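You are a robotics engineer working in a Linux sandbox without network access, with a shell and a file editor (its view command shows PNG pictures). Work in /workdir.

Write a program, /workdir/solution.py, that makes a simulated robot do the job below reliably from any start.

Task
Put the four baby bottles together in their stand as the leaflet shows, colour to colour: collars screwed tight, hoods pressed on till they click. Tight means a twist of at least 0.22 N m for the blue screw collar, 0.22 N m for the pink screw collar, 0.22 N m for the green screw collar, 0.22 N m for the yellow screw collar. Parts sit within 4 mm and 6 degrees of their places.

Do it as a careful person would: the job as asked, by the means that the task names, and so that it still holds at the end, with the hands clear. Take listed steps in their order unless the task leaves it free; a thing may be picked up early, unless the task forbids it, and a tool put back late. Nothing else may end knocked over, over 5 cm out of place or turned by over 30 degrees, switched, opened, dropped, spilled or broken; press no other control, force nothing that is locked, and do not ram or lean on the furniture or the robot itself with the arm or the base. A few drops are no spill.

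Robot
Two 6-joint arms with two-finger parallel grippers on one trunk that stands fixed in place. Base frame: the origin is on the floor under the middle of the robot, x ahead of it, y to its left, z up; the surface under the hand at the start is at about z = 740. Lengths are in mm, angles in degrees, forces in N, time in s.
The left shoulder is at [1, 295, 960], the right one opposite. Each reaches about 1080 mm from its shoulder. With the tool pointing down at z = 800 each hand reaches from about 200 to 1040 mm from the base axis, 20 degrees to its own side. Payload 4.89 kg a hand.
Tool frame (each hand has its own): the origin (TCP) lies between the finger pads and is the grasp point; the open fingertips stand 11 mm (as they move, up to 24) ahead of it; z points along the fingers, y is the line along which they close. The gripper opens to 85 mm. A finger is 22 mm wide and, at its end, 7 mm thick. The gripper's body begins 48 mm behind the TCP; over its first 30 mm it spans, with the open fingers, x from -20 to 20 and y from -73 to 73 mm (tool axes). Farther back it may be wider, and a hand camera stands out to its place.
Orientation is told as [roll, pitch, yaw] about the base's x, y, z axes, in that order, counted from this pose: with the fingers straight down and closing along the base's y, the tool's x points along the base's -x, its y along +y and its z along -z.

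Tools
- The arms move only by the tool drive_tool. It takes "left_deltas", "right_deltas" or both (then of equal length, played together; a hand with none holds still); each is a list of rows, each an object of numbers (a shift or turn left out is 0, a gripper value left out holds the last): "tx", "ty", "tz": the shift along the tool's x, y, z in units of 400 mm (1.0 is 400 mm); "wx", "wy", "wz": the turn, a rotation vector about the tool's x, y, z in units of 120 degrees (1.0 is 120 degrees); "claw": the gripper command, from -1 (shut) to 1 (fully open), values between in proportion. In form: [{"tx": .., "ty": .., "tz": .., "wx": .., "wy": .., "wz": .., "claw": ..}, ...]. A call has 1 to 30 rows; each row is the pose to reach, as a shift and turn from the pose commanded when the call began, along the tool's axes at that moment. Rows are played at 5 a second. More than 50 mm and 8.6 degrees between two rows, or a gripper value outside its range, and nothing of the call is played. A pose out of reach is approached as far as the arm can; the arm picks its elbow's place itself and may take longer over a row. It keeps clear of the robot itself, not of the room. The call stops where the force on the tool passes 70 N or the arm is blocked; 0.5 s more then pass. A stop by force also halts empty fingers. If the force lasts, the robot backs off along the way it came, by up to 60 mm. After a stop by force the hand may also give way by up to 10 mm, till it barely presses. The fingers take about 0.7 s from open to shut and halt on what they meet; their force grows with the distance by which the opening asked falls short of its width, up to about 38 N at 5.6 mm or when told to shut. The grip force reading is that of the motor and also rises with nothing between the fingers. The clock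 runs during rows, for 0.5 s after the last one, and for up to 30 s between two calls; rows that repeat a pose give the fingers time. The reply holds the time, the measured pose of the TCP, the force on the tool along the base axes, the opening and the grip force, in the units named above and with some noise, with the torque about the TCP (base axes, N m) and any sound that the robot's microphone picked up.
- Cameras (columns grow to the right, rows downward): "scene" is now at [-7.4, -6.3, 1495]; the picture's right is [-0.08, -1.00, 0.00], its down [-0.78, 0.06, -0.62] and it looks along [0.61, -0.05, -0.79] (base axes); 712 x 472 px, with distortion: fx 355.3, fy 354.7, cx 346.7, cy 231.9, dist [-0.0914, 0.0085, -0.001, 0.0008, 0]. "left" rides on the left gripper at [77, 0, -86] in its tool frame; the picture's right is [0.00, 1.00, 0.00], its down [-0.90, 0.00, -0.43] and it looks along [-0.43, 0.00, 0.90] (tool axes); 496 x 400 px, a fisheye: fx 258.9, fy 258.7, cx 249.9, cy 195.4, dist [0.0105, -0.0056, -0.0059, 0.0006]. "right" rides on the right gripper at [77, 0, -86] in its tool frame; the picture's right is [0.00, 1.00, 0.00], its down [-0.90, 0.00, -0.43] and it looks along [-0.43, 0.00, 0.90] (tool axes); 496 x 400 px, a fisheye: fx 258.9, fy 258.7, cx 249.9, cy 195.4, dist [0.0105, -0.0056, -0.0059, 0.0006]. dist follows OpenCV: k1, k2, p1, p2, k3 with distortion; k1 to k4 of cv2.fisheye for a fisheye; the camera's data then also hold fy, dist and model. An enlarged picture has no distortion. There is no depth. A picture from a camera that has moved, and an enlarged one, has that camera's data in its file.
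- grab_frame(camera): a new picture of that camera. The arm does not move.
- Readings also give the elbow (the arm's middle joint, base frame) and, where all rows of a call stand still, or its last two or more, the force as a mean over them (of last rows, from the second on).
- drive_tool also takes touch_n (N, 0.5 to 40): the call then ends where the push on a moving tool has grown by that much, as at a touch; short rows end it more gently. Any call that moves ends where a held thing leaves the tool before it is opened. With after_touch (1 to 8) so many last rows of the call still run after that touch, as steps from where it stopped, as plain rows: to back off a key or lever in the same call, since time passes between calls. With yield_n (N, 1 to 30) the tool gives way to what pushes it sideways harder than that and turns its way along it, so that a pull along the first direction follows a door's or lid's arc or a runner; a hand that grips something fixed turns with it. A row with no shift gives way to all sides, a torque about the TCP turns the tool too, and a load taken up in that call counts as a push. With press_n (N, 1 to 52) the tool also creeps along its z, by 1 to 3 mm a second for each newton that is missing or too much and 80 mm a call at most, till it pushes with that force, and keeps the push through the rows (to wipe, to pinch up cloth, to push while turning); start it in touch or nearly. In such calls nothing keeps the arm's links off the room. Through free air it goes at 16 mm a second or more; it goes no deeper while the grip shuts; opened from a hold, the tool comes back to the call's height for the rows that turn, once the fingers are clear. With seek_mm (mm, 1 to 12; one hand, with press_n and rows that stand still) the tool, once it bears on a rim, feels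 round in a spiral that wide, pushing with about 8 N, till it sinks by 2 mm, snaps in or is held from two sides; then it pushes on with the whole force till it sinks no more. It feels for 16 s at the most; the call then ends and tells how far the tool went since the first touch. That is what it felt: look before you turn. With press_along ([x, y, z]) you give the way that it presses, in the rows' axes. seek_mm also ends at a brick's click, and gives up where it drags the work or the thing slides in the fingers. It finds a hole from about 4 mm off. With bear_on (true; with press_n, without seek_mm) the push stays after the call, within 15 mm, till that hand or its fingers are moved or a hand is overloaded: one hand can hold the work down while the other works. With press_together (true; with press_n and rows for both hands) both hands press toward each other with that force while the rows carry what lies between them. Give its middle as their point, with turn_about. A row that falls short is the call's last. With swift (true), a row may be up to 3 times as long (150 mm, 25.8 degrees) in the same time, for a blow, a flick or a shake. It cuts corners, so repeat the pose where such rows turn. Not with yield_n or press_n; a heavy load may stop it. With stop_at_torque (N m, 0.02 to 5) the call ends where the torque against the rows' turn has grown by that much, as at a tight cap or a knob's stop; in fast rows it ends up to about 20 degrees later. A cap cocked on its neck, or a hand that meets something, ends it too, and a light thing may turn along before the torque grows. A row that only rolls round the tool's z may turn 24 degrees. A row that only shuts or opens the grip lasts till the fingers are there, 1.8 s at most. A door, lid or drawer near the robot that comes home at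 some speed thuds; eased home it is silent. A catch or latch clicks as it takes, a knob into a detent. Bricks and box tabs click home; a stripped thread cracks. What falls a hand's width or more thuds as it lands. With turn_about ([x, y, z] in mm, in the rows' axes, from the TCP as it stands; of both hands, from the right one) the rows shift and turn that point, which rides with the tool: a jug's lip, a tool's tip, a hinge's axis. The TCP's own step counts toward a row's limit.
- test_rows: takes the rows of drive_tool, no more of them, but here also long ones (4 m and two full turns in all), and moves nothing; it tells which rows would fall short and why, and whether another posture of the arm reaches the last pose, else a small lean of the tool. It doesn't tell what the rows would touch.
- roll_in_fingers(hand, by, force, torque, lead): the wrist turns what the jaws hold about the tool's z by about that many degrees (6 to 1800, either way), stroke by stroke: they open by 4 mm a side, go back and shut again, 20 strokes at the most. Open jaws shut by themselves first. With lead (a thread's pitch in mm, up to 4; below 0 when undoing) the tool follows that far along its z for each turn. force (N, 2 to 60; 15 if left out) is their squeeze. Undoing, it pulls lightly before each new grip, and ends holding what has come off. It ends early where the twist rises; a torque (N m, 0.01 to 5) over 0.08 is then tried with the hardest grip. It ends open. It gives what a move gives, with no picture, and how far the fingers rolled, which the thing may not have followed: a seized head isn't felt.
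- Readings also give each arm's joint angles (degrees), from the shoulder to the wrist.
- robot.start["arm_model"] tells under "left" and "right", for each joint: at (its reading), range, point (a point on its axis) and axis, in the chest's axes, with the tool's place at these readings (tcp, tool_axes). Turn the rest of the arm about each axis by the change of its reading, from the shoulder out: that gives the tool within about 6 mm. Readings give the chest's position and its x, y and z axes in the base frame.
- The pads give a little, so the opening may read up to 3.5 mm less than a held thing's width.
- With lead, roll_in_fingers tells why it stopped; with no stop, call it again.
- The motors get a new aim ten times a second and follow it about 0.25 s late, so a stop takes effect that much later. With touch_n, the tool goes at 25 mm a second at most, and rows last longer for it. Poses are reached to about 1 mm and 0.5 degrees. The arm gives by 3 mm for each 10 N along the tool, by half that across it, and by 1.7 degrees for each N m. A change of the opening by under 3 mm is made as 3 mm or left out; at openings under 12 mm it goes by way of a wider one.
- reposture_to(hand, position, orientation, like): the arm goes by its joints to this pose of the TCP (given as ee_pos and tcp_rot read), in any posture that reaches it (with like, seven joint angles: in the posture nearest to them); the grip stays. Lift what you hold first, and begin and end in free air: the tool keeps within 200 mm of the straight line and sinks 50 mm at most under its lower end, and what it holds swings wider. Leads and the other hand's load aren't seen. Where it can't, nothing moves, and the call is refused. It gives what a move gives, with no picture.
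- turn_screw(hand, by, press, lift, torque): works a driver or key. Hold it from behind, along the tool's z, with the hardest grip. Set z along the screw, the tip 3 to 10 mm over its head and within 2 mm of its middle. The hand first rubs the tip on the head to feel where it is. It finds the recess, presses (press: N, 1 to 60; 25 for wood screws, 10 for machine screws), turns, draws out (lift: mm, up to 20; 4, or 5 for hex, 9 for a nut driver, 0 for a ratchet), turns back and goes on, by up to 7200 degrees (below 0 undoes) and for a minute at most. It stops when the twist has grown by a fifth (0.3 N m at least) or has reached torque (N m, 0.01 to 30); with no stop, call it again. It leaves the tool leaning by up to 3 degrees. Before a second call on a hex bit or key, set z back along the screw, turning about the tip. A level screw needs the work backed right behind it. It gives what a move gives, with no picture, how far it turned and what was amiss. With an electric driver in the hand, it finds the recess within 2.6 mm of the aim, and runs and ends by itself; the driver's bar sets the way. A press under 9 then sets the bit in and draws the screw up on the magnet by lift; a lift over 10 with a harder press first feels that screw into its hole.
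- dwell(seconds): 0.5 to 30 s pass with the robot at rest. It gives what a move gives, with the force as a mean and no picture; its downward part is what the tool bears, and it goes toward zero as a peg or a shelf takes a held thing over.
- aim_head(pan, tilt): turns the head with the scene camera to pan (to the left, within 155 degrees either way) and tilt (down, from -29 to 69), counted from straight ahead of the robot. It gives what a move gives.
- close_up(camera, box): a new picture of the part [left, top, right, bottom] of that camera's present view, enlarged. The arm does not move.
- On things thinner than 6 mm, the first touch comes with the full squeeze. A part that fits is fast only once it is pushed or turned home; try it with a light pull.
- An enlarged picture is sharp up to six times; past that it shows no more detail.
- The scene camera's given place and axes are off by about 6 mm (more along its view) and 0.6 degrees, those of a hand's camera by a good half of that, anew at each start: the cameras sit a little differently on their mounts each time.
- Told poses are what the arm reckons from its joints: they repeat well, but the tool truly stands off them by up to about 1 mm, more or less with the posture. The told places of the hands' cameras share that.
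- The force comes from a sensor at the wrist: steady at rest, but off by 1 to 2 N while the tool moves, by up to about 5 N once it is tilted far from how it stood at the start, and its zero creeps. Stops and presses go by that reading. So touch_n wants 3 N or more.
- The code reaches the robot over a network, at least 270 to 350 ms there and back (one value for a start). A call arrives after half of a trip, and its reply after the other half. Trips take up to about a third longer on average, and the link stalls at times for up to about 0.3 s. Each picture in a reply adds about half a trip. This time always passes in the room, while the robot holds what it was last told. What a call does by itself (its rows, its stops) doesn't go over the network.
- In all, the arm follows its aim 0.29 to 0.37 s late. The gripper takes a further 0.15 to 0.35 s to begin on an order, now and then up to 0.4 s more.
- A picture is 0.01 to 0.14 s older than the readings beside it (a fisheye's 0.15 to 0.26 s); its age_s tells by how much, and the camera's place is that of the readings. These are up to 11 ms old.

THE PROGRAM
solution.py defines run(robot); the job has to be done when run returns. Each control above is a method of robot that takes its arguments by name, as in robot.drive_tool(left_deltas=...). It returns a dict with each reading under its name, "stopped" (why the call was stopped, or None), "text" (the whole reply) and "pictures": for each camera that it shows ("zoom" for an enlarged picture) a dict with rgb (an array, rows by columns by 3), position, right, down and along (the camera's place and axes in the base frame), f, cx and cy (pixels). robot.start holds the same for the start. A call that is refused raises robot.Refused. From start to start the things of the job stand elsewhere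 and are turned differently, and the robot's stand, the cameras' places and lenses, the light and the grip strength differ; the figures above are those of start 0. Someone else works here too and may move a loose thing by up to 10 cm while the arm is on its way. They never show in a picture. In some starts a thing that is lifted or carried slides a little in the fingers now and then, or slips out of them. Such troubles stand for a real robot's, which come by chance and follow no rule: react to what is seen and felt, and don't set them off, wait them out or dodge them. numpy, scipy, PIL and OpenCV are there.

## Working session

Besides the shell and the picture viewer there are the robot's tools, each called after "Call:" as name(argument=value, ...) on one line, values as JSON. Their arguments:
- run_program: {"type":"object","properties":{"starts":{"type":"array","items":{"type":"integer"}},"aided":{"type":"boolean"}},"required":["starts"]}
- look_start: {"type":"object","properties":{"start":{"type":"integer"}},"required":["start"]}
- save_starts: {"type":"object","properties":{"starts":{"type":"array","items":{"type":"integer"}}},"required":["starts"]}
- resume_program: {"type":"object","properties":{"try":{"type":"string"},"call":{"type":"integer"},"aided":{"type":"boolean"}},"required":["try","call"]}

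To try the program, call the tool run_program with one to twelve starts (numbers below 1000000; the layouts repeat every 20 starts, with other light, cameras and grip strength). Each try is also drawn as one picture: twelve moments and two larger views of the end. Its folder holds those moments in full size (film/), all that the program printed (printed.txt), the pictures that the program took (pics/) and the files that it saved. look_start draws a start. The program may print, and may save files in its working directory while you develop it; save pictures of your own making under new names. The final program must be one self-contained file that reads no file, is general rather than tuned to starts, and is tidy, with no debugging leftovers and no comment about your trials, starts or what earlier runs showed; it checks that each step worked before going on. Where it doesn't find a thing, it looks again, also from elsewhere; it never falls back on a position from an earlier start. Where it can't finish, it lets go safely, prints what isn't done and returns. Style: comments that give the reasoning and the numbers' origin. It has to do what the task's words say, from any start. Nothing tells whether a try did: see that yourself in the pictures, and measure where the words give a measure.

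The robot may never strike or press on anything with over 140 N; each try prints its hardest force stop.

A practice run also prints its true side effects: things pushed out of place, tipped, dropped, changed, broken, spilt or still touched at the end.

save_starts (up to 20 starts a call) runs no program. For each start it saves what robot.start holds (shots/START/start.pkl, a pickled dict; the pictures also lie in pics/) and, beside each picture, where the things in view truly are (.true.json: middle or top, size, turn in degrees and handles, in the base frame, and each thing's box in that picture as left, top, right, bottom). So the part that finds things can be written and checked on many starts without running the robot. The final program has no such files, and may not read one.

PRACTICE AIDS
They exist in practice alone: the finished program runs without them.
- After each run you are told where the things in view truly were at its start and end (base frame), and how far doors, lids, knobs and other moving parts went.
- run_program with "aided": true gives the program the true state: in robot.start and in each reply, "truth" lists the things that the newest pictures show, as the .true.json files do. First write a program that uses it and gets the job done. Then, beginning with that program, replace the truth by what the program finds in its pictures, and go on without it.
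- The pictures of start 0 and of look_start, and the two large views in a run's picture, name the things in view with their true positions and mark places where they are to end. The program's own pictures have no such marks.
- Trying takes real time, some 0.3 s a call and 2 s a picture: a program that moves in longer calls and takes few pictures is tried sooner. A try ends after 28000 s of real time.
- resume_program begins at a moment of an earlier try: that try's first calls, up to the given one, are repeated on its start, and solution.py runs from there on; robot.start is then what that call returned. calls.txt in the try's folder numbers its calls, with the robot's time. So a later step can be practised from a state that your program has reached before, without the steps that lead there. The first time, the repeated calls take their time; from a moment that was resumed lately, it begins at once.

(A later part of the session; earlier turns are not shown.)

```bash
cd /workdir; cat dev/src/e_rig.py dev/src/f_plan.py
```

```text
# ---------------------------------------------------------------------------- moving and looking

# High and wide, where the hands hide nothing of the table from the head.
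PARK = {"left": Pose(np.array([320.0, 430.0, 1150.0]), DOWN), "right": Pose(np.array([320.0, -400.0, 1150.0]), DOWN)}
CLUTTER = TABLE_Z + MAT + 125  # no loose part reaches this height, wherever it may have been put
SHUT, WIDE = 0.0, 85.0


class Mishap(Exception):
    """Something is not as expected; look afresh and try again."""


def other_hand(hand):
    return HANDS[1 - HANDS.index(hand)]


class Rig:
    """The robot: its readings, its moves clear of the bench, and its pictures."""

    def __init__(self, robot, bench):
        self.robot, self.bench, self.reading = robot, bench, robot.start
        self.lenses = dict(robot.start["pictures"])
        self.cameras = {name: Camera() for name in ("scene", *HANDS)}
        self.held = dict.fromkeys(HANDS)  # each hand's part, in its tool's frame
        self.snaps = 0  # heard so far

    def call(self, control, **arguments):
        self.reading = getattr(self.robot, control)(**arguments)
        self.snaps += bool(re.search("heard:.*(snap|click)", self.reading["text"]))
        return self.reading

    def pose(self, hand):
        spin = Rotation.from_euler("xyz", self.reading[f"{hand}_tcp_rot"], degrees=True).as_matrix()
        return Pose(np.array(self.reading[f"{hand}_ee_pos"], float), spin @ DOWN)

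    def gap(self, hand):
        return self.reading[f"{hand}_finger_gap"]

    def body(self, hand):
        centres, radii = body_balls(Posture(hand, stacked([self.pose(hand)])), self.gap(hand), self.held[hand])
        return centres[0], radii

    def grip(self, hand, gap):
        self.call("drive_tool", **{f"{hand}_deltas": [{"claw": gap / 42.5 - 1}] * 2})

    def drive(self, hand, poses, gap=None, **options):
        """Play these poses as rows. Returns why it stopped early, or None."""
        # 20 rows of 8 degrees keep each call's turn under half a revolution.
        for first in range(0, len(poses.pos), 20):
            start, some = self.pose(hand), poses[first:first + 20]
            steps = np.hstack([(some.pos - start.pos) @ start.rot / 400, turn_of(start.rot.T @ some.rot) / 120])
            rows = [dict(zip(("tx", "ty", "tz", "wx", "wy", "wz"), step.tolist())) for step in steps]
            if gap is not None:
                rows[0]["claw"] = gap / 42.5 - 1
            if stopped := self.call("drive_tool", **{f"{hand}_deltas": rows}, **options)["stopped"]:
                return stopped
        return None

    def follow(self, hand, path, gap=None):
        """Go along a finely spaced path in rows of 44 mm and 7.5 degrees at most."""
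        path = stacked([self.pose(hand), path])
        rows = [0]
        for index in range(2, len(path.pos)):
            last = path[rows[-1]]
            if (np.linalg.norm(path.pos[index] - last.pos) > 44
                    or np.linalg.norm(turn_of(last.rot.T @ path.rot[index])) > 7.5):
                rows.append(index - 1)
        # The last pose comes twice, so that the arm is at rest for a picture.
        if stopped := self.drive(hand, path[rows[1:] + [-1, -1]], gap):
            raise Mishap(f"the {hand} arm stopped: {stopped}")

    def slide(self, hand, goal, gap=None):
        self.follow(hand, line(self.pose(hand), goal, 10), gap)

    def feel(self, hand, goal, force):
        """Go straight to goal, gently at the end. Returns by how far a touch left it short."""
        start = self.pose(hand)
        way = goal.pos - start.pos
        # The first row takes out what the last move left over, square to the way.
        along = min((goal.rot[:, 2], -UP), key=lambda direction: angle(direction, way))
        start = goal.shifted(-along * (way @ along))
        slow = goal.shifted(-along * min(way @ along, 8))
        # A stop lags by 0.3 s, so the last 8 mm go at 8 mm a second.
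        self.drive(hand, stacked([start, line(start, slow, 12), line(slow, goal, 1.7)]), touch_n=force)
        return (goal.pos - self.pose(hand).pos) @ along

    def room(self, hand, poses, gap, held=None, skip=(), partner=None):
        """For each pose: (joints' spare, distance to the floor, distance to all else).

        The other arm counts where it stands, or as `partner` (centres, radii) has it.
        """
        posture = Posture(hand, poses)
        centres, radii = body_balls(posture, gap, held)
        ground, room = self.bench.clearance(centres, radii, skip)
        others, sizes = self.body(other_hand(hand)) if partner is None else partner
        others, sizes, big = others[sizes > 8], sizes[sizes > 8], radii > 8
        apart = cdist(centres[:, big].reshape(-1, 3), others).reshape(len(room), -1, len(sizes))
        return posture.spare, ground, np.minimum(room, (apart - sizes - radii[big, None]).min(axis=(1, 2)))

    def travel(self, hand, goal, gap=None):
        """Go to goal by the shortest of the ways up, across and down that keeps clear."""
        start, held = self.pose(hand), self.held[hand]
        width = self.gap(hand) if gap is None else max(gap, self.gap(hand))

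        def waypoints(end):
            centres, radii = body_balls(Posture(hand, stacked([end])), width, held)
            home = unit((BASE[hand] - end.pos) * [1, 1, 0])
            rise = max(CLUTTER - np.min(centres[0, :, 2] - radii), 0)
            return [(end.shifted(up * UP + back * home), 3 * max(rise - up, 0))
                    for up in {0, rise, rise + 50, rise + 110, rise + 190} for back in (0, 70, 180)]

        def length(option):
            (out, low_out), (into, low_in) = option
            legs = np.linalg.norm(np.diff([start.pos, out.pos, into.pos, goal.pos], axis=0), axis=1)
            # Only a short hop may stay among the things on the table.
            return legs.sum() + 0.2 * (legs[0] + legs[2]) + (low_out + low_in) * (legs[1] > 45)

        best = -np.inf, None
        for (out, _), (into, _) in sorted(product(waypoints(start), waypoints(goal)), key=length):
            path = stacked([start, line(start, out, 15), sweep(hand, out, into), line(into, goal, 15)])
            spare = Posture(hand, path).spare
            if spare.min() < min(0, spare[0] - 0.5):
                continue
            _, ground, room = self.room(hand, path, width, held)
            # Wanted are 22 mm, since the arm cuts corners; near its ends a way can't have them.
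            free = np.minimum(ground, room)
            wanted = np.min([free[end] - 2 + 0.2 * np.linalg.norm(path.pos - path.pos[end], axis=1)
                             for end in (0, -1)], axis=0).clip(max=22)
            score = np.min(free - wanted) - 100 * (free.min() < min(free[0], free[-1], 6) - 2)
            if score > best[0] + 2:
                best = score, path
            if score >= 0:
                break
        if best[0] < -50:
            raise Mishap(f"the {hand} arm has no clear way to {goal.pos.round()}")
        self.follow(hand, best[1], gap)

    def park(self, *hands):
        for hand in hands:
            if np.linalg.norm(self.pose(hand).pos - PARK[hand].pos) > 10:
                self.travel(hand, PARK[hand])

    @staticmethod
    def parked(hand):
        centres, radii = body_balls(Posture(hand, stacked([PARK[hand]])), WIDE)
        return centres[0], radii

    def picture(self, name, points):
        """An enlarged view of these points, with the robot's own parts marked as hidden."""
        lens = self.lenses[name]
        size = np.array(lens["rgb"].shape[1::-1])
        if name == "scene":
            mount, aspect = np.eye(3), 1.5
            local = (points - lens["position"]) @ np.column_stack([lens[k] for k in ("right", "down", "along")])
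            flat = local[:, :2] / local[:, 2:]
            flat *= 1 + lens["dist"][0] * np.sum(flat ** 2, axis=1, keepdims=True).clip(max=2)
        else:
            pose = self.pose(name)
            mount, aspect = pose.rot, 1.0
            local = ((points - pose.pos) @ pose.rot - EYE) @ frame(GAZE, np.array([0.0, 1.0, 0.0]))
            off = np.linalg.norm(local[:, :2], axis=1, keepdims=True) + 1e-9
            flat = local[:, :2] / off * np.arctan2(off, local[:, 2:])  # a fisheye maps angles evenly
        pixels = (flat * lens["f"] + [lens["cx"], lens["cy"]]).clip(0, size)
        # Past six times, enlarging shows no more.
        half = np.array([aspect, 1]) * np.max([*np.ptp(pixels, axis=0) / [2 * aspect, 2], size[1] / 10])
        half = np.minimum(half, size / 2 if name == "scene" else 185)
        middle = np.clip((pixels.min(axis=0) + pixels.max(axis=0)) / 2, half, size - half)
        box = [int(v) for v in np.r_[middle - half, middle + half].round()]
        view = View(self.robot.close_up(camera=name, box=box)["pictures"]["zoom"], self.cameras[name], mount)
        for hand in HANDS:
            if hand != name:
                centres, radii = self.body(hand)
                hide_balls(view, centres, radii + 14)
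        if name != "scene":
            hide_fingers(view, pose, self.gap(name))
        return view

    def viewpoint(self, hand, point, distance, like=None, skip=()):
        """A pose, turned about as `like`, from which this hand's camera sees the point."""
        # 17 degrees off the tool's axis, a thing shows well above the fingertips.
        ray = np.array([-np.sin(np.radians(17)), 0, np.cos(np.radians(17))])
        leans = [UP] + [leaning(tilt, heading) for tilt in (20, 40) for heading in range(0, 360, 45)]
        rots = np.array([swing(UP, lean) @ turn(yaw * UP) @ DOWN for lean in leans for yaw in range(0, 360, 30)])
        poses = Pose(point - rots @ (EYE + distance * ray), rots)
        spare, ground, room = self.room(hand, poses, WIDE, partner=self.parked(other_hand(hand)))
        sight = poses.pos[:, None] + (EYE + np.arange(30, distance - 40, 15)[:, None] * ray) @ rots.transpose(0, 2, 1)
        clear = self.bench.clearance(sight, np.zeros(sight.shape[1]), skip)[1]
        like = self.pose(hand).rot if like is None else like
        cost = (np.linalg.norm(turn_of(like.T @ rots), axis=1) + 4 * np.maximum(25 - clear, 0)
                + 5 * np.maximum(30 - room, 0) + 5 * np.maximum(8 - spare, 0))
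        cost[(spare < 0) | (room < 12) | (ground < CLUTTER - TABLE_Z - 20)] = np.inf
        return poses[cost.argmin()] if np.isfinite(cost.min()) else None

    def look(self, hand, point, distance, radius, like=None, skip=()):
        """Bring this hand's camera to see the point and `radius` mm around it."""
        pose = self.viewpoint(hand, point, distance, like, skip)
        if pose is None:
            raise Mishap(f"the {hand} hand cannot look at {point.round()}")
        self.park(other_hand(hand))
        self.travel(hand, pose, WIDE)
        return self.picture(hand, around(point, radius))


def hide_fingers(view, pose, gap):
    inner, tip = gap / 2, fingertip(gap)
    for side in (-1, 1):
        pad = np.array(list(product((-12, 12), (side * (inner - 0.8), side * (inner + 8)), (tip - 40, tip + 1))))
        view.paint(view.hidden, pose.pos + pad @ pose.rot.T)
    balls = hand_balls(gap)
    balls = balls[(balls[:, 0] < 40) & (balls[:, 3] > 4)]
    hide_balls(view, pose.pos + balls[:, :3] @ pose.rot.T, balls[:, 3])


# ---------------------------------------------------------------------------- choosing grasps

@dataclass
class Grasp:
    """How a kind of part is taken. Slant is the angle between the fingers and its axis."""
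    height: float   # on the part, of the pads' contact
    beyond: float   # how far the fingertips reach past the contact
    width: float    # the gap that is read when it is held
    opening: float  # 7 mm to spare on each side
    squeeze: float  # the gap that is asked for
    drop: float     # how far over its seat it is let go
    slants: tuple   # with which it can be set on its seat


GRASPS = {
    "bottle": Grasp(60, 10, 47.7, 62, SHUT, 0.7, (0, 20, 35, 45, 55, 62)),
    "vent": Grasp(11, 4.5, 33.3, 48, SHUT, 3.0, (0,)),  # the fingertips reach 2.5 under its flange
    "teat": Grasp(8, 3, 21.6, 42, SHUT, 0.5, (0,)),
    "collar": Grasp(7.5, 3.5, 47.4, 62, SHUT, 0.5, (0, 15)),
    "hood": Grasp(21, 7, 44.5, 62, 41, 0.5, (0, 15, 25, 35)),  # thin-walled: about 15 N is plenty
}
FALLEN_SLANTS = (25, 45, 65, 90, 115, 135, 155, 180)  # for parts that first have to be turned
STEEPEST = 63.0  # a tool tilted farther from straight down brings the wrist onto the table
HOP_COST = 120.0


def in_hand(part, slant):
    """The part in the tool's frame, as it is meant to be held."""
    grasp = GRASPS[part.kind]
    axis = np.array([np.sin(np.radians(slant)), 0, -np.cos(np.radians(slant))])
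    contact = (fingertip(grasp.width) - grasp.beyond) * UP
    return replace(part, pos=contact - grasp.height * axis, axis=axis)


def pose_for(held, goal, like):
    """The tool's pose, turned as little as can be from `like`, that brings held to goal."""
    rot = swing(like @ held.axis, goal.axis) @ like
    return Pose(goal.pos - rot @ held.pos, rot)


def stand_off(part):
    """How far back along the tool the fingertips are 20 mm clear of the part."""
    grasp = GRASPS[part.kind]
    return max(part.shape.height - grasp.height + grasp.beyond + 20, 50)


def aside(pose, point):
    """The shift, away from the camera, that keeps a held part from hiding the point under it."""
    return 28 * unit((point - pose.pos - pose.rot @ EYE) * [1, 1, 0])


@dataclass
class Hop:
    """One carry of a part by one hand."""
    cost: float
    part: Part
    goal: Part
    hand: str
    slant: float
    pick: np.ndarray   # the tool's axes at the grasp
    place: np.ndarray  # and at the release
    colour: str        # of the ring that the part is meant for
    final: bool        # goal is the seat, not a resting place on the way


class Planner:
    def __init__(self, rig):
        self.rig, self.bench = rig, rig.bench

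    def seat(self, part, colour):
        """Where the part rests when it is set on this colour's stack."""
        ring, top = self.bench.stacks[colour][0], self.bench.stacks[colour][-1]
        return replace(part, pos=np.r_[top.at(0.7 * top.shape.height)[:2], ring.pos[2] + SEAT[part.kind]], axis=UP)

    def lift(self, goal):
        """How high over its goal a part is held for the last look."""
        tops = [part.at(part.shape.height)[2] for part in self.bench.seated
                if np.linalg.norm((part.pos - goal.pos)[:2]) < 100]
        return max(max(tops, default=0) + 14 - goal.lowest, 40)

    def holds(self, part, slants, skip=(), placing=False):
        """The best way to hold the part here, for each (hand, slant): (cost, tool's axes)."""
        grasp, found = GRASPS[part.kind], {}
        below = [other for other in self.bench.seated
                 if other.kind != "ring" and np.linalg.norm((other.pos - part.pos)[:2]) < 20]
        spins = Rotation.from_rotvec(np.radians(np.arange(0, 360, 15))[:, None] * part.axis).as_matrix()
        level = frame(part.axis, UP if part.tilt > 1 else AHEAD)  # its y is level
        for hand, slant in product(HANDS, {sign * s for s in slants for sign in (1, -1)} - {-180}):
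            held = in_hand(part, slant)
            rots = spins @ level @ frame(held.axis, cross([0, 1, 0], held.axis)).T
            tilt = np.degrees(np.arccos(np.clip(-rots[:, 2, 2], -1, 1)))
            askew = np.degrees(np.arcsin(np.abs(rots[:, 2, 1])))
            poses = Pose(part.pos - rots @ held.pos, rots)
            posture = Posture(hand, poses)
            cost = 0.3 * tilt + 0.3 * abs(slant) + 1.5 * askew + 0.04 * np.abs(posture.roll)
            cost += 0.03 * np.linalg.norm(part.pos - BASE[hand])
            usable = (tilt <= STEEPEST) & (askew < 25) & (posture.spare > 0)
            if not usable.any():
                continue
            poses, cost = poses[usable], cost[usable]
            stations = [poses, poses.backed(25), poses.backed(stand_off(part)), poses.shifted(25 * UP),
                        poses.shifted(self.lift(part) * UP)]
            if placing:
                stations.append(stations[-1].shifted([aside(poses[k], part.pos) for k in range(len(cost))]))
            spare, ground, room = (values.reshape(len(stations), -1).min(axis=0) for values in self.rig.room(
                hand, stacked(stations), grasp.opening, skip=[*skip, *below], partner=Rig.parked(other_hand(hand))))
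            cost += 0.4 * np.maximum(16 - room, 0) ** 2 + np.maximum(10 - spare, 0)
            cost[(spare < 0) | (ground < 0) | (room < 2.5)] = np.inf
            if np.isfinite(cost.min()):
                found[hand, slant] = cost.min(), poses.rot[cost.argmin()]
        return found

    def resting_places(self, part, count=7):
        """Free places on the mat, spread over it, the roomiest first."""
        mat = self.bench.mat
        spots = np.array([mat.place(a, b, TABLE_Z + MAT + 12) for a in np.arange(55 - mat.half[0], mat.half[0] - 54, 30)
                          for b in np.arange(55 - mat.half[1], mat.half[1] - 54, 30)])
        others = [other.centre[:2] for other in self.bench.loose if other is not part] + [(0, 0)]
        free = np.min([cdist(spots[:, :2], others).min(axis=1) - 30, self.bench.plate.beyond(spots),
                       self.bench.leaflet.beyond(spots)], axis=0)
        # Near the middle both hands reach.
        merit = np.minimum(free, 100) - 0.05 * np.abs(spots[:, 1]) - 1000 * (free < 32)
        places = []
        while len(places) < count and merit.max() > -500:
            places.append(spots[merit.argmax()])
            merit[np.linalg.norm(spots - places[-1], axis=1) < 100] = -1000
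        return places

    def route(self, parts, colours, staged=True):
        """The first hop of the cheapest way for one of these parts to one of these stacks."""
        seating = GRASPS[parts[0].kind].slants
        slants = {*seating, *(FALLEN_SLANTS if max(part.tilt for part in parts) > 45 else ())}
        best = None
        starts = {part: self.holds(part, slants, [part]) for part in parts}
        for colour in colours:
            fitting = [part for part in parts if part.colour not in COLOURS or part.colour == colour]
            if not fitting:
                continue
            goal = self.seat(fitting[0], colour)
            end = self.holds(goal, seating, placing=True)
            for part in fitting:
                hop = cheapest(part, starts[part], [(goal, end, 0.0)], colour, True)
                if hop and (best is None or hop.cost < best.cost):
                    best = hop
        if staged and (best is None or best.cost > 2 * HOP_COST):
            detours = [self.detour(part, starts[part], colour, slants) for part in parts if starts[part]
                       for colour in colours if part.colour not in COLOURS or part.colour == colour]
            best = min(filter(None, [best, *detours]), key=lambda hop: hop.cost, default=None)
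        return best

    def detour(self, part, start, colour, slants):
        """The first hop of a way that sets the part down on the mat, up to three times."""
        goal = self.seat(part, colour)
        reached = [(goal, self.holds(goal, GRASPS[part.kind].slants, placing=True), 0.0)]
        places, stops, best = self.resting_places(part), [], None
        lying = [leaning(part.shape.rests[0], heading) for heading in range(0, 360, 60)]
        for axes in ([UP], lying if part.tilt > 45 else [], []):
            for place, axis in product(places, axes):
                # It is let go 2 mm over the mat, so that no error in height presses it down.
                stop = part.resting(place, TABLE_Z + MAT + 2, axis)
                stops.append((stop, self.holds(stop, slants, [part], placing=True)))
            hops = [(stop, ways, cheapest(stop, ways, reached, colour, False)) for stop, ways in stops]
            onward = [(stop, ways, hop.cost + HOP_COST) for stop, ways, hop in hops if hop]
            best = cheapest(part, start, onward, colour, False)
            if best and best.cost < 3.5 * HOP_COST:
                break
            reached = reached[:1] + onward
        return best

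    def set_down(self, hand, colour):
        """A hop that puts what this hand holds on the mat, upright if it can."""
        held = self.rig.held[hand]
        slant = round(np.degrees(np.arctan2(held.axis[0], -held.axis[2])))
        lying = [leaning(tilt, heading) for tilt in (90, 180) for heading in range(0, 360, 60)]
        for axes in ([UP], lying):
            stops = [held.resting(place, TABLE_Z + MAT + 2, axis) for place in self.resting_places(held) for axis in axes]
            ends = [(stop, self.holds(stop, [slant], placing=True), 0.0) for stop in stops]
            if hop := cheapest(held, {(hand, slant): (0.0, DOWN)}, ends, colour, False):
                return hop
        raise NotDone(f"there is no place to put the {held} down")

    def clamp(self, colour, likely):
        """(turning hand, its axes, the other hand's pose at the bottle) for screwing a collar on."""
        _, bottle, *_, collar = self.bench.stacks[colour]
        # The holder comes in low from the front with its camera underneath, where it is
        # out of the way of the turning hand, and grips between the ring and the shoulder.
        options = list(product(range(-40, 41, 10), (32, 28, 38), (43, 52)))
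        rots = np.array([frame(-leaning(90 - dip, heading + 180), -UP) for heading, dip, _ in options])
        poses = Pose(np.array([bottle.at(height) for *_, height in options]), rots).backed(12)
        effort = np.array([abs(heading) / 4 + abs(dip - 32) + (height - 43) / 3 for heading, dip, height in options])
        best = np.inf, None
        for (hand, _), (cost, rot) in self.holds(collar, (0,)).items():
            turning = pose_for(in_hand(collar, 0), collar, rot)
            spun = Pose(np.tile(turning.pos, (8, 1)), np.array([turn(45 * k * UP) @ rot for k in range(8)]))
            centres, radii = body_balls(Posture(hand, spun), GRASPS["collar"].opening)
            spare, ground, room = (values.reshape(4, -1).min(axis=0) for values in self.rig.room(
                other_hand(hand), stacked([poses.backed(back) for back in (0, 30, 60, 90)]), GRASPS["bottle"].opening,
                skip=[bottle], partner=(centres.reshape(-1, 3), np.tile(radii, 8))))
            costs = effort + cost + 30 * (hand != likely) + np.maximum(10 - np.minimum(room, spare), 0) ** 2
            costs[(spare < 0) | (ground < 4) | (room < -3)] = np.inf
            if costs.min() < best[0]:
                best = costs.min(), (hand, rot, poses[costs.argmin()])
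        return best[1]


def cheapest(part, start, ends, colour, final):
    """The best hop to one of ends, each (goal, holds there, cost from there on)."""
    hops = [Hop(start[way][0] + ways[way][0] + rest, part, goal, *way, start[way][1], ways[way][1], colour, final)
            for goal, ways, rest in ends if goal is not part for way in start.keys() & ways.keys()]
    return min(hops, key=lambda hop: hop.cost, default=None)
```

```bash
cd /workdir; cat dev/src/g_job.py
```

```text
# ---------------------------------------------------------------------------- the job

STEPS = ("bottle", "vent", "teat", "collar", "hood")  # the leaflet's order
SEEN = 0.5       # support from which a part counts as seen; a plain view gives 0.7 to 0.9
TWIST = 0.34     # N m: half as much again as the 0.22 asked for, which covers the sensor's noise
THREAD = 3.0     # mm a turn; a collar runs down by two turns
MISHAPS = 25     # after so many the job is given up


class Job:
    def __init__(self, robot):
        self.bench = Bench()
        self.rig = Rig(robot, self.bench)
        self.planner = Planner(self.rig)
        self.tight, self.clicked = set(), set()
        self.mishaps = 0

    # ------------------------------------------------------------------------ getting to know the place

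    def prepare(self):
        rig, bench = self.rig, self.bench
        for hand in HANDS:  # up and back from the start, where nothing is in the way
            rig.follow(hand, sweep(hand, rig.pose(hand), PARK[hand]), WIDE)
        whole = rig.picture("scene", np.array(list(product((100, 2500), (-2000, 2000), (0, 1400)))))
        whole.camera.cast = guess_cast(whole)
        whole.classify()
        bench.map_table(whole)
        bench.balance(whole)
        bench.find_stand(whole)
        self.survey()
        sightings = self.sight_rings(rig.picture("scene", around(bench.plate.place(0, 0, TABLE_Z + 30), 190)))
        # Views from four sides tell a camera's error on its mount from the stand's place.
        for hand in HANDS:
            for index, (yaw, lean, distance) in enumerate([(0, 0, 320), (100, 0, 220), (0, 20, 220), (-100, 0, 220)]):
                point = np.r_[bench.plate.centre + [0, 50 * SIDE[hand]], TABLE_Z + 39]
                like = turn([0, 0, yaw - 25 * SIDE[hand]]) @ turn([0, -lean, 0]) @ DOWN
                view = rig.look(hand, point, distance, 105 if index else 220, like, bench.seated)
                if not index:
                    bench.balance(view)
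                    bench.find_stand(view)
                sightings += self.sight_rings(view)
                self.calibrate(sightings)
        bench.map_table(whole.locate())
        bench.loose = []

    def sight_rings(self, view):
        """(view, ring's number, pixel of its top's centre) for each ring in plain view."""
        sightings = []
        for index, colour in enumerate(COLOURS):
            ring = self.bench.stacks[colour][0]
            support, ring = measure(ring, [view], (9, 9, 4), 1, 10, ring.shape.sunk)
            if support > SEEN and visible_edges(view, ring, -1)[-1] > 0.85:
                sightings.append((view, index, view.pixel(ring.at(ring.shape.height))))
        return sightings

    def calibrate(self, sightings):
        """Solve for the cameras' errors and the stand's place together."""
        cameras, plate = list(self.rig.cameras.values()), self.bench.plate
        spread = np.repeat([6, 0.6, 3.5, 0.35, 3.5, 0.35], 3)  # as the task gives them
        top = TABLE_Z + MAT + PLATE + SHAPES["ring"].height

        def residuals(x):
            for camera, error in zip(cameras, x[:18].reshape(3, 6)):
                camera.error = error
            stand, misses = Patch(x[18:20], x[20], PLATE_HALF), [x[:18] / spread]
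            for view, index, pixel in sightings:
                point = stand.place((index - 1.5) * PITCH, 0, top)
                misses.append((view.locate().pixel(point) - pixel) / max(0.4 * view.scale(point), 1))
            return np.concatenate(misses)

        x = least_squares(residuals, np.r_[(*(camera.error for camera in cameras), plate.centre, plate.heading)],
                          loss="soft_l1", f_scale=2).x
        residuals(x)
        self.bench.set_stand(Patch(x[18:20], x[20], PLATE_HALF))

    def survey(self):
        """Find the loose parts with the head, in two halves that overlap."""
        self.rig.park(*HANDS)
        mat = self.bench.mat
        for side in (1, -1):
            area = [mat.place(ahead, side * across, TABLE_Z + up) for across in (-70, mat.half[1] + 150)
                    for ahead, up in ((-mat.half[0] - 50, 0), (mat.half[0] + 220, 110))]
            self.bench.update(self.rig.picture("scene", np.array(area)))

    # ------------------------------------------------------------------------ picking up

    def gauge(self, rough, view):
        """Measure a loose part closely and put it in the list instead of the rough one."""
        bench = self.bench

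        def tried(guess):
            return measure(guess, [view], (8, 8, 3), 6 if guess.kind == "bottle" else 20, 6)

        support, part = tried(rough)
        if support < 0.7 or rough.tilt > 45:
            options = candidates(view, rough.colour, [rough.kind], bench.floor, np.zeros_like(view.hidden))
            guesses = [guess for _, guess in sorted(options, key=lambda item: -item[0]) if guess.is_near(rough)]
            guesses = guesses[:3] + [guess for guess in guesses[3:] if guess.tilt < 1]
            support, part = max([(support, part), *map(tried, guesses)], key=lambda item: item[0])
        bench.loose.remove(rough)
        if support < SEEN:
            raise Mishap(f"the {rough} is not where it was")
        # What it rests on tells its height better than its size in the picture does.
        floors = {bench.floor(point) for point in around(part.centre, 12 if part.tilt < 4 else 30)}
        floor = min(floors, key=lambda level: abs(level - part.lowest))
        if abs(floor - part.lowest) < 6:
            flat = part.tilt < 4 or (part.kind == "bottle" and part.tilt > 84)
            axis = part.axis if not flat else UP if part.tilt < 4 else unit(part.axis * [1, 1, 0])
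            part = measure(part.resting(part.centre, floor, axis), [view], (4, 4, 0.3), 0.5 if flat else 3, 5)[1]
        bench.loose.append(part)
        return part

    def find(self, hop):
        """Look down on the hop's part and its neighbours, and measure it."""
        rig, part = self.rig, hop.part
        self.bench.update(rig.look(hop.hand, part.centre, 260, 150, hop.pick, [part]))
        alike = [other for other in self.bench.loose if (other.kind, other.colour) == (part.kind, part.colour)]
        rough = min(alike, key=lambda other: np.linalg.norm(other.centre - part.centre), default=None)
        if rough is None or np.linalg.norm(rough.centre - part.centre) > 45:
            raise Mishap(f"the {part} is not where it was")
        return self.gauge(rough, self.close_view(hop.hand, rough))

    def close_view(self, hand, *parts):
        return self.rig.picture(hand, np.vstack([
            part.circles([(r + 9, z + dz) for r, z in part.shape.outline for dz in (-5, 5)], 8) for part in parts]))

    def pick(self, part, colour):
        """Take up a measured part. Returns the hop that it is on."""
        rig, grasp = self.rig, GRASPS[part.kind]
        for _ in range(4):
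            hop = self.planner.route([part], [colour])
            if hop is None:
                raise Mishap(f"there is no way to take the {part}")
            hand, held = hop.hand, in_hand(part, hop.slant)
            rig.park(other_hand(hand))
            rig.travel(hand, pose_for(held, part, hop.pick).backed(stand_off(part)), grasp.opening)
            part, before = self.gauge(part, self.close_view(hand, part)), part
            if angle(part.axis, before.axis) < 5 and np.linalg.norm(part.centre - before.centre) < 4:
                break
        else:
            raise Mishap(f"the {part} looks different each time")
        pose = pose_for(held, part, hop.pick)
        rig.slide(hand, pose.backed(stand_off(part) - 8))
        if rig.feel(hand, pose, 5) > 2.5:
            raise Mishap(f"the fingers met something on the way to the {part}")
        held = rig.pose(hand).to_tool(part)
        rig.grip(hand, grasp.squeeze)
        self.bench.loose.remove(part)
        if not grasp.width - 5 < rig.gap(hand) < 2 * part.shape.radius + 2.5:
            raise Mishap(f"the fingers did not get the {part}")
        # The pads have brought it into the middle between them.
        rig.held[hand] = held.moved([0, -held.at(grasp.height)[1], 0])
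        rig.slide(hand, rig.pose(hand).shifted(self.planner.lift(part) * UP))
        return hop

    # ------------------------------------------------------------------------ putting down

    def check_held(self, hand, view):
        """Measure the part in the fingers. Returns how far (mm) it has slid."""
        rig = self.rig
        prior = rig.pose(hand).to_base(rig.held[hand])
        firm = measure(prior, [view], (0.7, 0.7, 0.7), 1.5, 1.5)
        free = measure(prior, [view], (4, 4, 4), 10, 9)
        # The fingers hide much of it, so the pose from the grasp stands unless the picture is plain.
        support, part = free if free[0] > firm[0] + 0.06 else firm
        if support < 0.4:
            raise Mishap(f"the {prior} is not seen in the fingers")
        rig.held[hand] = rig.pose(hand).to_tool(part)
        return max(np.linalg.norm(part.at(height) - prior.at(height)) for height in (0, part.shape.height))

    def check_top(self, colour, view, loose=(3, 3, 0.5)):
        """Measure the top part of this stack anew, if enough of it shows."""
        stack = self.bench.stacks[colour]
        top = stack[-1]
        if visible_edges(view, top, top.shape.sunk)[-1] > 0.3:
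            support, part = measure(top, [view], loose, 1, 7, top.shape.sunk)
            if support < SEEN - 0.05:
                raise Mishap(f"the {top} is not where it was in the stand")
            stack[-1] = part

    def put(self, hop):
        """Bring the held part to the hop's goal and let go. Returns it if it sits wrongly."""
        rig, hand, goal = self.rig, hop.hand, hop.goal
        grasp, stack = GRASPS[goal.kind], self.bench.stacks[hop.colour]
        lift = self.planner.lift(goal)
        for _ in range(5):
            over = pose_for(rig.held[hand], goal, hop.place).shifted(lift * UP)
            rig.travel(hand, over.shifted(aside(over, goal.pos)))
            view = self.close_view(hand, rig.pose(hand).to_base(rig.held[hand]), stack[-1] if hop.final else goal)
            slid = self.check_held(hand, view)
            if hop.final:
                held, meant = rig.held[hand], in_hand(goal, hop.slant)
                if np.linalg.norm(held.at(grasp.height) - meant.at(grasp.height)) > goal.shape.height / 6 + 2 \
                        or angle(held.axis, meant.axis) > 14:
                    return self.put(self.planner.set_down(hand, hop.colour))  # to grasp it anew
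                view.paint_part(view.hidden, rig.pose(hand).to_base(held), grow=1.5)
                self.check_top(hop.colour, view)
                goal = self.planner.seat(goal, hop.colour)
            if slid > 5:
                continue
            pose = pose_for(rig.held[hand], goal, hop.place).shifted(grasp.drop * hop.final * UP)
            rim = stack[-1].at(stack[-1].shape.height)[2] - goal.pos[2] if hop.final else 5
            rig.follow(hand, stacked([line(rig.pose(hand), pose.shifted(lift * UP), 7),
                                      line(pose.shifted(lift * UP), pose.shifted((rim + 7) * UP), 10)]))
            short = rig.feel(hand, pose, 7)
            if rig.gap(hand) < grasp.width - 5:
                raise Mishap(f"the {goal} has left the fingers")
            if short < 3 or not hop.final:
                break
            rig.slide(hand, pose.shifted(lift * UP))
        else:
            raise Mishap(f"the {goal} does not go onto its seat")
        rig.grip(hand, grasp.opening)
        rig.held[hand] = None
        clear = rig.pose(hand).backed(stand_off(goal))
        rig.slide(hand, clear)
        if not hop.final:
            self.bench.loose.append(goal)
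            return None
        rig.slide(hand, clear.shifted(aside(clear, goal.pos) / 2))
        support, part = measure(goal, [self.close_view(hand, goal)], (3, 3, 2), 10, 9, goal.shape.sunk)
        if support < SEEN:
            raise Mishap(f"the {goal} is not seen on its seat")
        # The task allows 4 mm and 6 degrees; a part that has caught on a rim is off by more.
        if part.tilt > 4.5 or np.linalg.norm(part.at(grasp.height) - goal.at(grasp.height)) > 3:
            self.bench.loose.append(part)
            return part
        stack.append(replace(goal, pos=np.r_[part.centre[:2], goal.pos[2]]))
        return None

    def advance(self, kind, colours):
        """Carry one part of this kind to its seat, or one hop nearer."""
        parts = [part for part in self.bench.loose if part.kind == kind and part.colour in (*colours, "white", "amber")]
        if not parts:
            raise Mishap(f"no {kind} is in sight")
        # A lying bottle goes in with a tilted hand, best while the other rings are empty.
        lying = [part for part in parts if kind == "bottle" and part.tilt > 45]
        hop = (lying and self.planner.route(lying, colours, staged=False)) or self.planner.route(parts, colours)
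        if not hop:
            raise Mishap(f"there is no way to take a {kind}")
        part = self.find(hop)
        for _ in range(3):
            part = self.put(self.pick(part, hop.colour))
            if part is None:
                return
        raise Mishap(f"the {part} does not sit straight")

    # ------------------------------------------------------------------------ screwing and pressing

    def tighten(self, colour):
        """One hand holds the bottle, which would spin in its ring; the other screws the collar on."""
        rig, stack, grasp = self.rig, self.bench.stacks[colour], GRASPS["collar"]
        upright = max(HANDS, key=lambda hand: -rig.pose(hand).rot[2, 2] - rig.pose(hand).pos[2] / 5000)
        plan = self.planner.clamp(colour, upright)
        if plan is None:
            raise Mishap(f"there is no room to hold the {colour} bottle")
        hand, rot, clamp = plan
        holder, held = other_hand(hand), in_hand(stack[-1], 0)
        if hand != upright:
            rig.park(hand, holder)
        rig.travel(hand, pose_for(held, stack[-1], rot).backed(60), grasp.opening)
        self.check_top(colour, self.close_view(hand, stack[-1]))
        rig.travel(holder, clamp.backed(90), GRASPS["bottle"].opening)
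        # From the side, the holder's camera sees well how high the collar is, and how far to the left.
        _, before = measure(stack[-1], [self.close_view(holder, stack[-1])], (1.5, 1.5, 3), 2, 7)
        clamp = clamp.shifted(clamp.rot[:, 1] * ((before.centre - clamp.pos) @ clamp.rot[:, 1]))
        if rig.feel(holder, clamp, 5) > 3:
            raise Mishap(f"the hand met something on the way to the {colour} bottle")
        rig.grip(holder, SHUT)
        self.check_top(colour, self.close_view(hand, stack[-1]))
        pose = pose_for(held, stack[-1], rot)
        rig.slide(hand, pose.backed(40))
        if rig.feel(hand, pose, 5) > 3:
            raise Mishap(f"the fingers met something on the way to the {colour} collar")
        twist = 0.0
        for _ in range(3):
            rig.call("roll_in_fingers", hand=hand, by=760, force=30, torque=0.26, lead=THREAD)
            twist = self.pull_tight(hand)
            if twist >= TWIST:
                break
        rig.grip(hand, grasp.opening)
        rig.grip(holder, GRASPS["bottle"].opening)
        rig.slide(hand, rig.pose(hand).backed(65))
        rig.slide(holder, rig.pose(holder).backed(90))
        home = replace(before, pos=np.r_[before.pos[:2], stack[0].pos[2] + SEAT["collar"] - 2 * THREAD])
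        support, collar = measure(home, [self.close_view(holder, home)], (1.5, 1.5, 3), 4, 8)
        stack[-1] = replace(stack[-1], pos=np.r_[stack[-1].pos[:2], collar.pos[2]])
        if twist < TWIST or support < SEEN or collar.pos[2] > home.pos[2] + 2.5 or collar.tilt > 4.5:
            raise Mishap(f"the {colour} collar is not down and tight")
        stack[-1].pos[2] = home.pos[2]
        print(f"{colour} collar: {twist:.2f} N m")
        self.tight.add(colour)

    def pull_tight(self, hand):
        """Turn on in small steps, reading the twist at rest after each. Returns the last one."""
        rig = self.rig
        rig.grip(hand, GRASPS["collar"].opening - 4)
        if abs(roll := Posture(hand, stacked([rig.pose(hand)])).roll[0]) > 100:
            rig.slide(hand, Pose(rig.pose(hand).pos, rig.pose(hand).rot @ turn((np.sign(roll) * 100 - roll) * UP)))

        def torque():
            return np.mean([rig.call("dwell", seconds=0.5)[f"{hand}_wrist_torque"][2] for _ in range(2)])

        zero, twist = torque(), 0.0
        rig.grip(hand, SHUT)
        for _ in range(7):
            # The twist grows by 0.025 N m a degree once the collar bears on the teat.
            step = np.clip((TWIST + 0.03 - twist) / 0.025, 2, 8)
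            rig.call("drive_tool", **{f"{hand}_deltas": [{"wz": step * share / 120} for share in (0.5, 1)]})
            twist = torque() - zero
            if twist >= TWIST:
                break
        return twist

    def press(self, colour):
        """Push the hood home with the shut fingertips, and listen for its click."""
        rig, hood = self.rig, self.bench.stacks[colour][-1]
        ways = self.planner.holds(hood, (0,))
        if not ways:
            raise Mishap(f"no hand gets over the {colour} hood")
        hand, _ = min(ways, key=lambda way: np.linalg.norm(rig.pose(way[0]).pos - hood.pos))
        rot = swing(rig.pose(hand).rot[:, 2], -UP) @ rig.pose(hand).rot
        if Posture(hand, stacked([Pose(hood.at(90), rot)])).spare[0] < 3:
            rot = ways[hand, 0][1]
        top = Pose(hood.at(hood.shape.height + fingertip(SHUT)), rot)
        rig.park(other_hand(hand))
        rig.travel(hand, top.backed(14))
        self.check_top(colour, self.close_view(hand, hood), (3, 3, 1))
        top.pos[:2] = self.bench.stacks[colour][-1].centre[:2]
        rig.grip(hand, SHUT)
        snaps = rig.snaps
        rig.feel(hand, top.backed(-2), 4)
        for force in (26, 34, 44):  # a hood takes 15 to 20 N
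            if rig.snaps == snaps:
                rig.call("drive_tool", **{f"{hand}_deltas": [{}] * 4}, press_n=force)
        rig.slide(hand, top.backed(35))
        if rig.snaps == snaps:
            raise NotDone(f"the {colour} hood did not click")
        self.clicked.add(colour)

    # ------------------------------------------------------------------------ the whole

    def withdraw(self):
        """Get both hands out of wherever they are, keeping only what is properly held."""
        rig = self.rig
        rig.call("dwell", seconds=1.5)  # whatever fell comes to rest
        for hand in sorted(HANDS, key=lambda hand: rig.pose(hand).rot[2, 2]):
            held = rig.held[hand]
            if held is not None and rig.gap(hand) < GRASPS[held.kind].width - 5:
                rig.held[hand] = held = None
            if np.linalg.norm(rig.pose(hand).pos - PARK[hand].pos) > 10:
                if held is None and rig.reading[f"{hand}_grip_force"] > 3:
                    rig.grip(hand, min(max(rig.gap(hand) + 14, 45), WIDE))
                pose = rig.pose(hand)
                rig.drive(hand, line(pose, pose.backed(60) if held is None else pose.shifted(40 * UP), 20))

    def recover(self):
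        """After a mishap: look at everything afresh, and put down what is still held."""
        rig, bench = self.rig, self.bench
        self.withdraw()
        rig.park(*HANDS)
        plate = bench.plate
        bench.find_stand(rig.picture("scene", around(plate.place(0, 0, TABLE_Z + 30), 330)))
        if np.linalg.norm(bench.plate.corners(0) - plate.corners(0), axis=1).max() < 12:
            bench.set_stand(plate)  # it has not moved, and was known better
        self.survey()
        for hand in HANDS:
            if rig.held[hand] is not None:
                self.put(self.planner.set_down(hand, COLOURS[0]))

    def persist(self, action, *arguments):
        """Do one action; after a mishap, recover so that the caller can choose anew."""
        recovering = False
        while True:
            try:
                return self.recover() if recovering else action(*arguments)
            except (Mishap, self.rig.robot.Refused) as mishap:
                print(f"{self.rig.reading['t']:.0f} s: {mishap}")
                self.mishaps += 1
                if self.mishaps > MISHAPS:
                    raise NotDone(f"too many mishaps, last: {mishap}") from mishap
                recovering = True

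    def lacking(self, kind):
        return [colour for colour in COLOURS if kind not in [part.kind for part in self.bench.stacks.get(colour, ())]]

    def assemble(self):
        self.prepare()
        for kind in STEPS:
            self.persist(self.survey)
            while self.lacking(kind):
                self.persist(self.advance, kind, self.lacking(kind))
                while todo := set(COLOURS) - set(self.lacking("hood")) - self.clicked:
                    self.persist(self.press, todo.pop())
            while kind == "collar" and (todo := [colour for colour in COLOURS if colour not in self.tight]):
                self.persist(self.tighten, todo[0])
            print(f"{self.rig.reading['t']:.0f} s: the four {kind}s are in place")
        self.rig.park(*HANDS)

    def undone(self):
        missing = [f"{colour} {kind} not in place" for kind in STEPS for colour in self.lacking(kind)]
        missing += [f"{colour} collar not tight" for colour in COLOURS if colour not in self.tight]
        return missing + [f"{colour} hood not clicked" for colour in COLOURS if colour not in self.clicked]


def run(robot):
    job = Job(robot)
    try:
        job.assemble()
    except (NotDone, Mishap, robot.Refused) as reason:
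        print(f"Stopping: {reason}")
        try:
            job.recover()
            job.rig.park(*HANDS)
        except (NotDone, Mishap, robot.Refused) as further:
            print(f"Could not clear the hands: {further}")
    print("Not done: " + "; ".join(job.undone()) if job.undone() else "All four bottles are assembled.")
```

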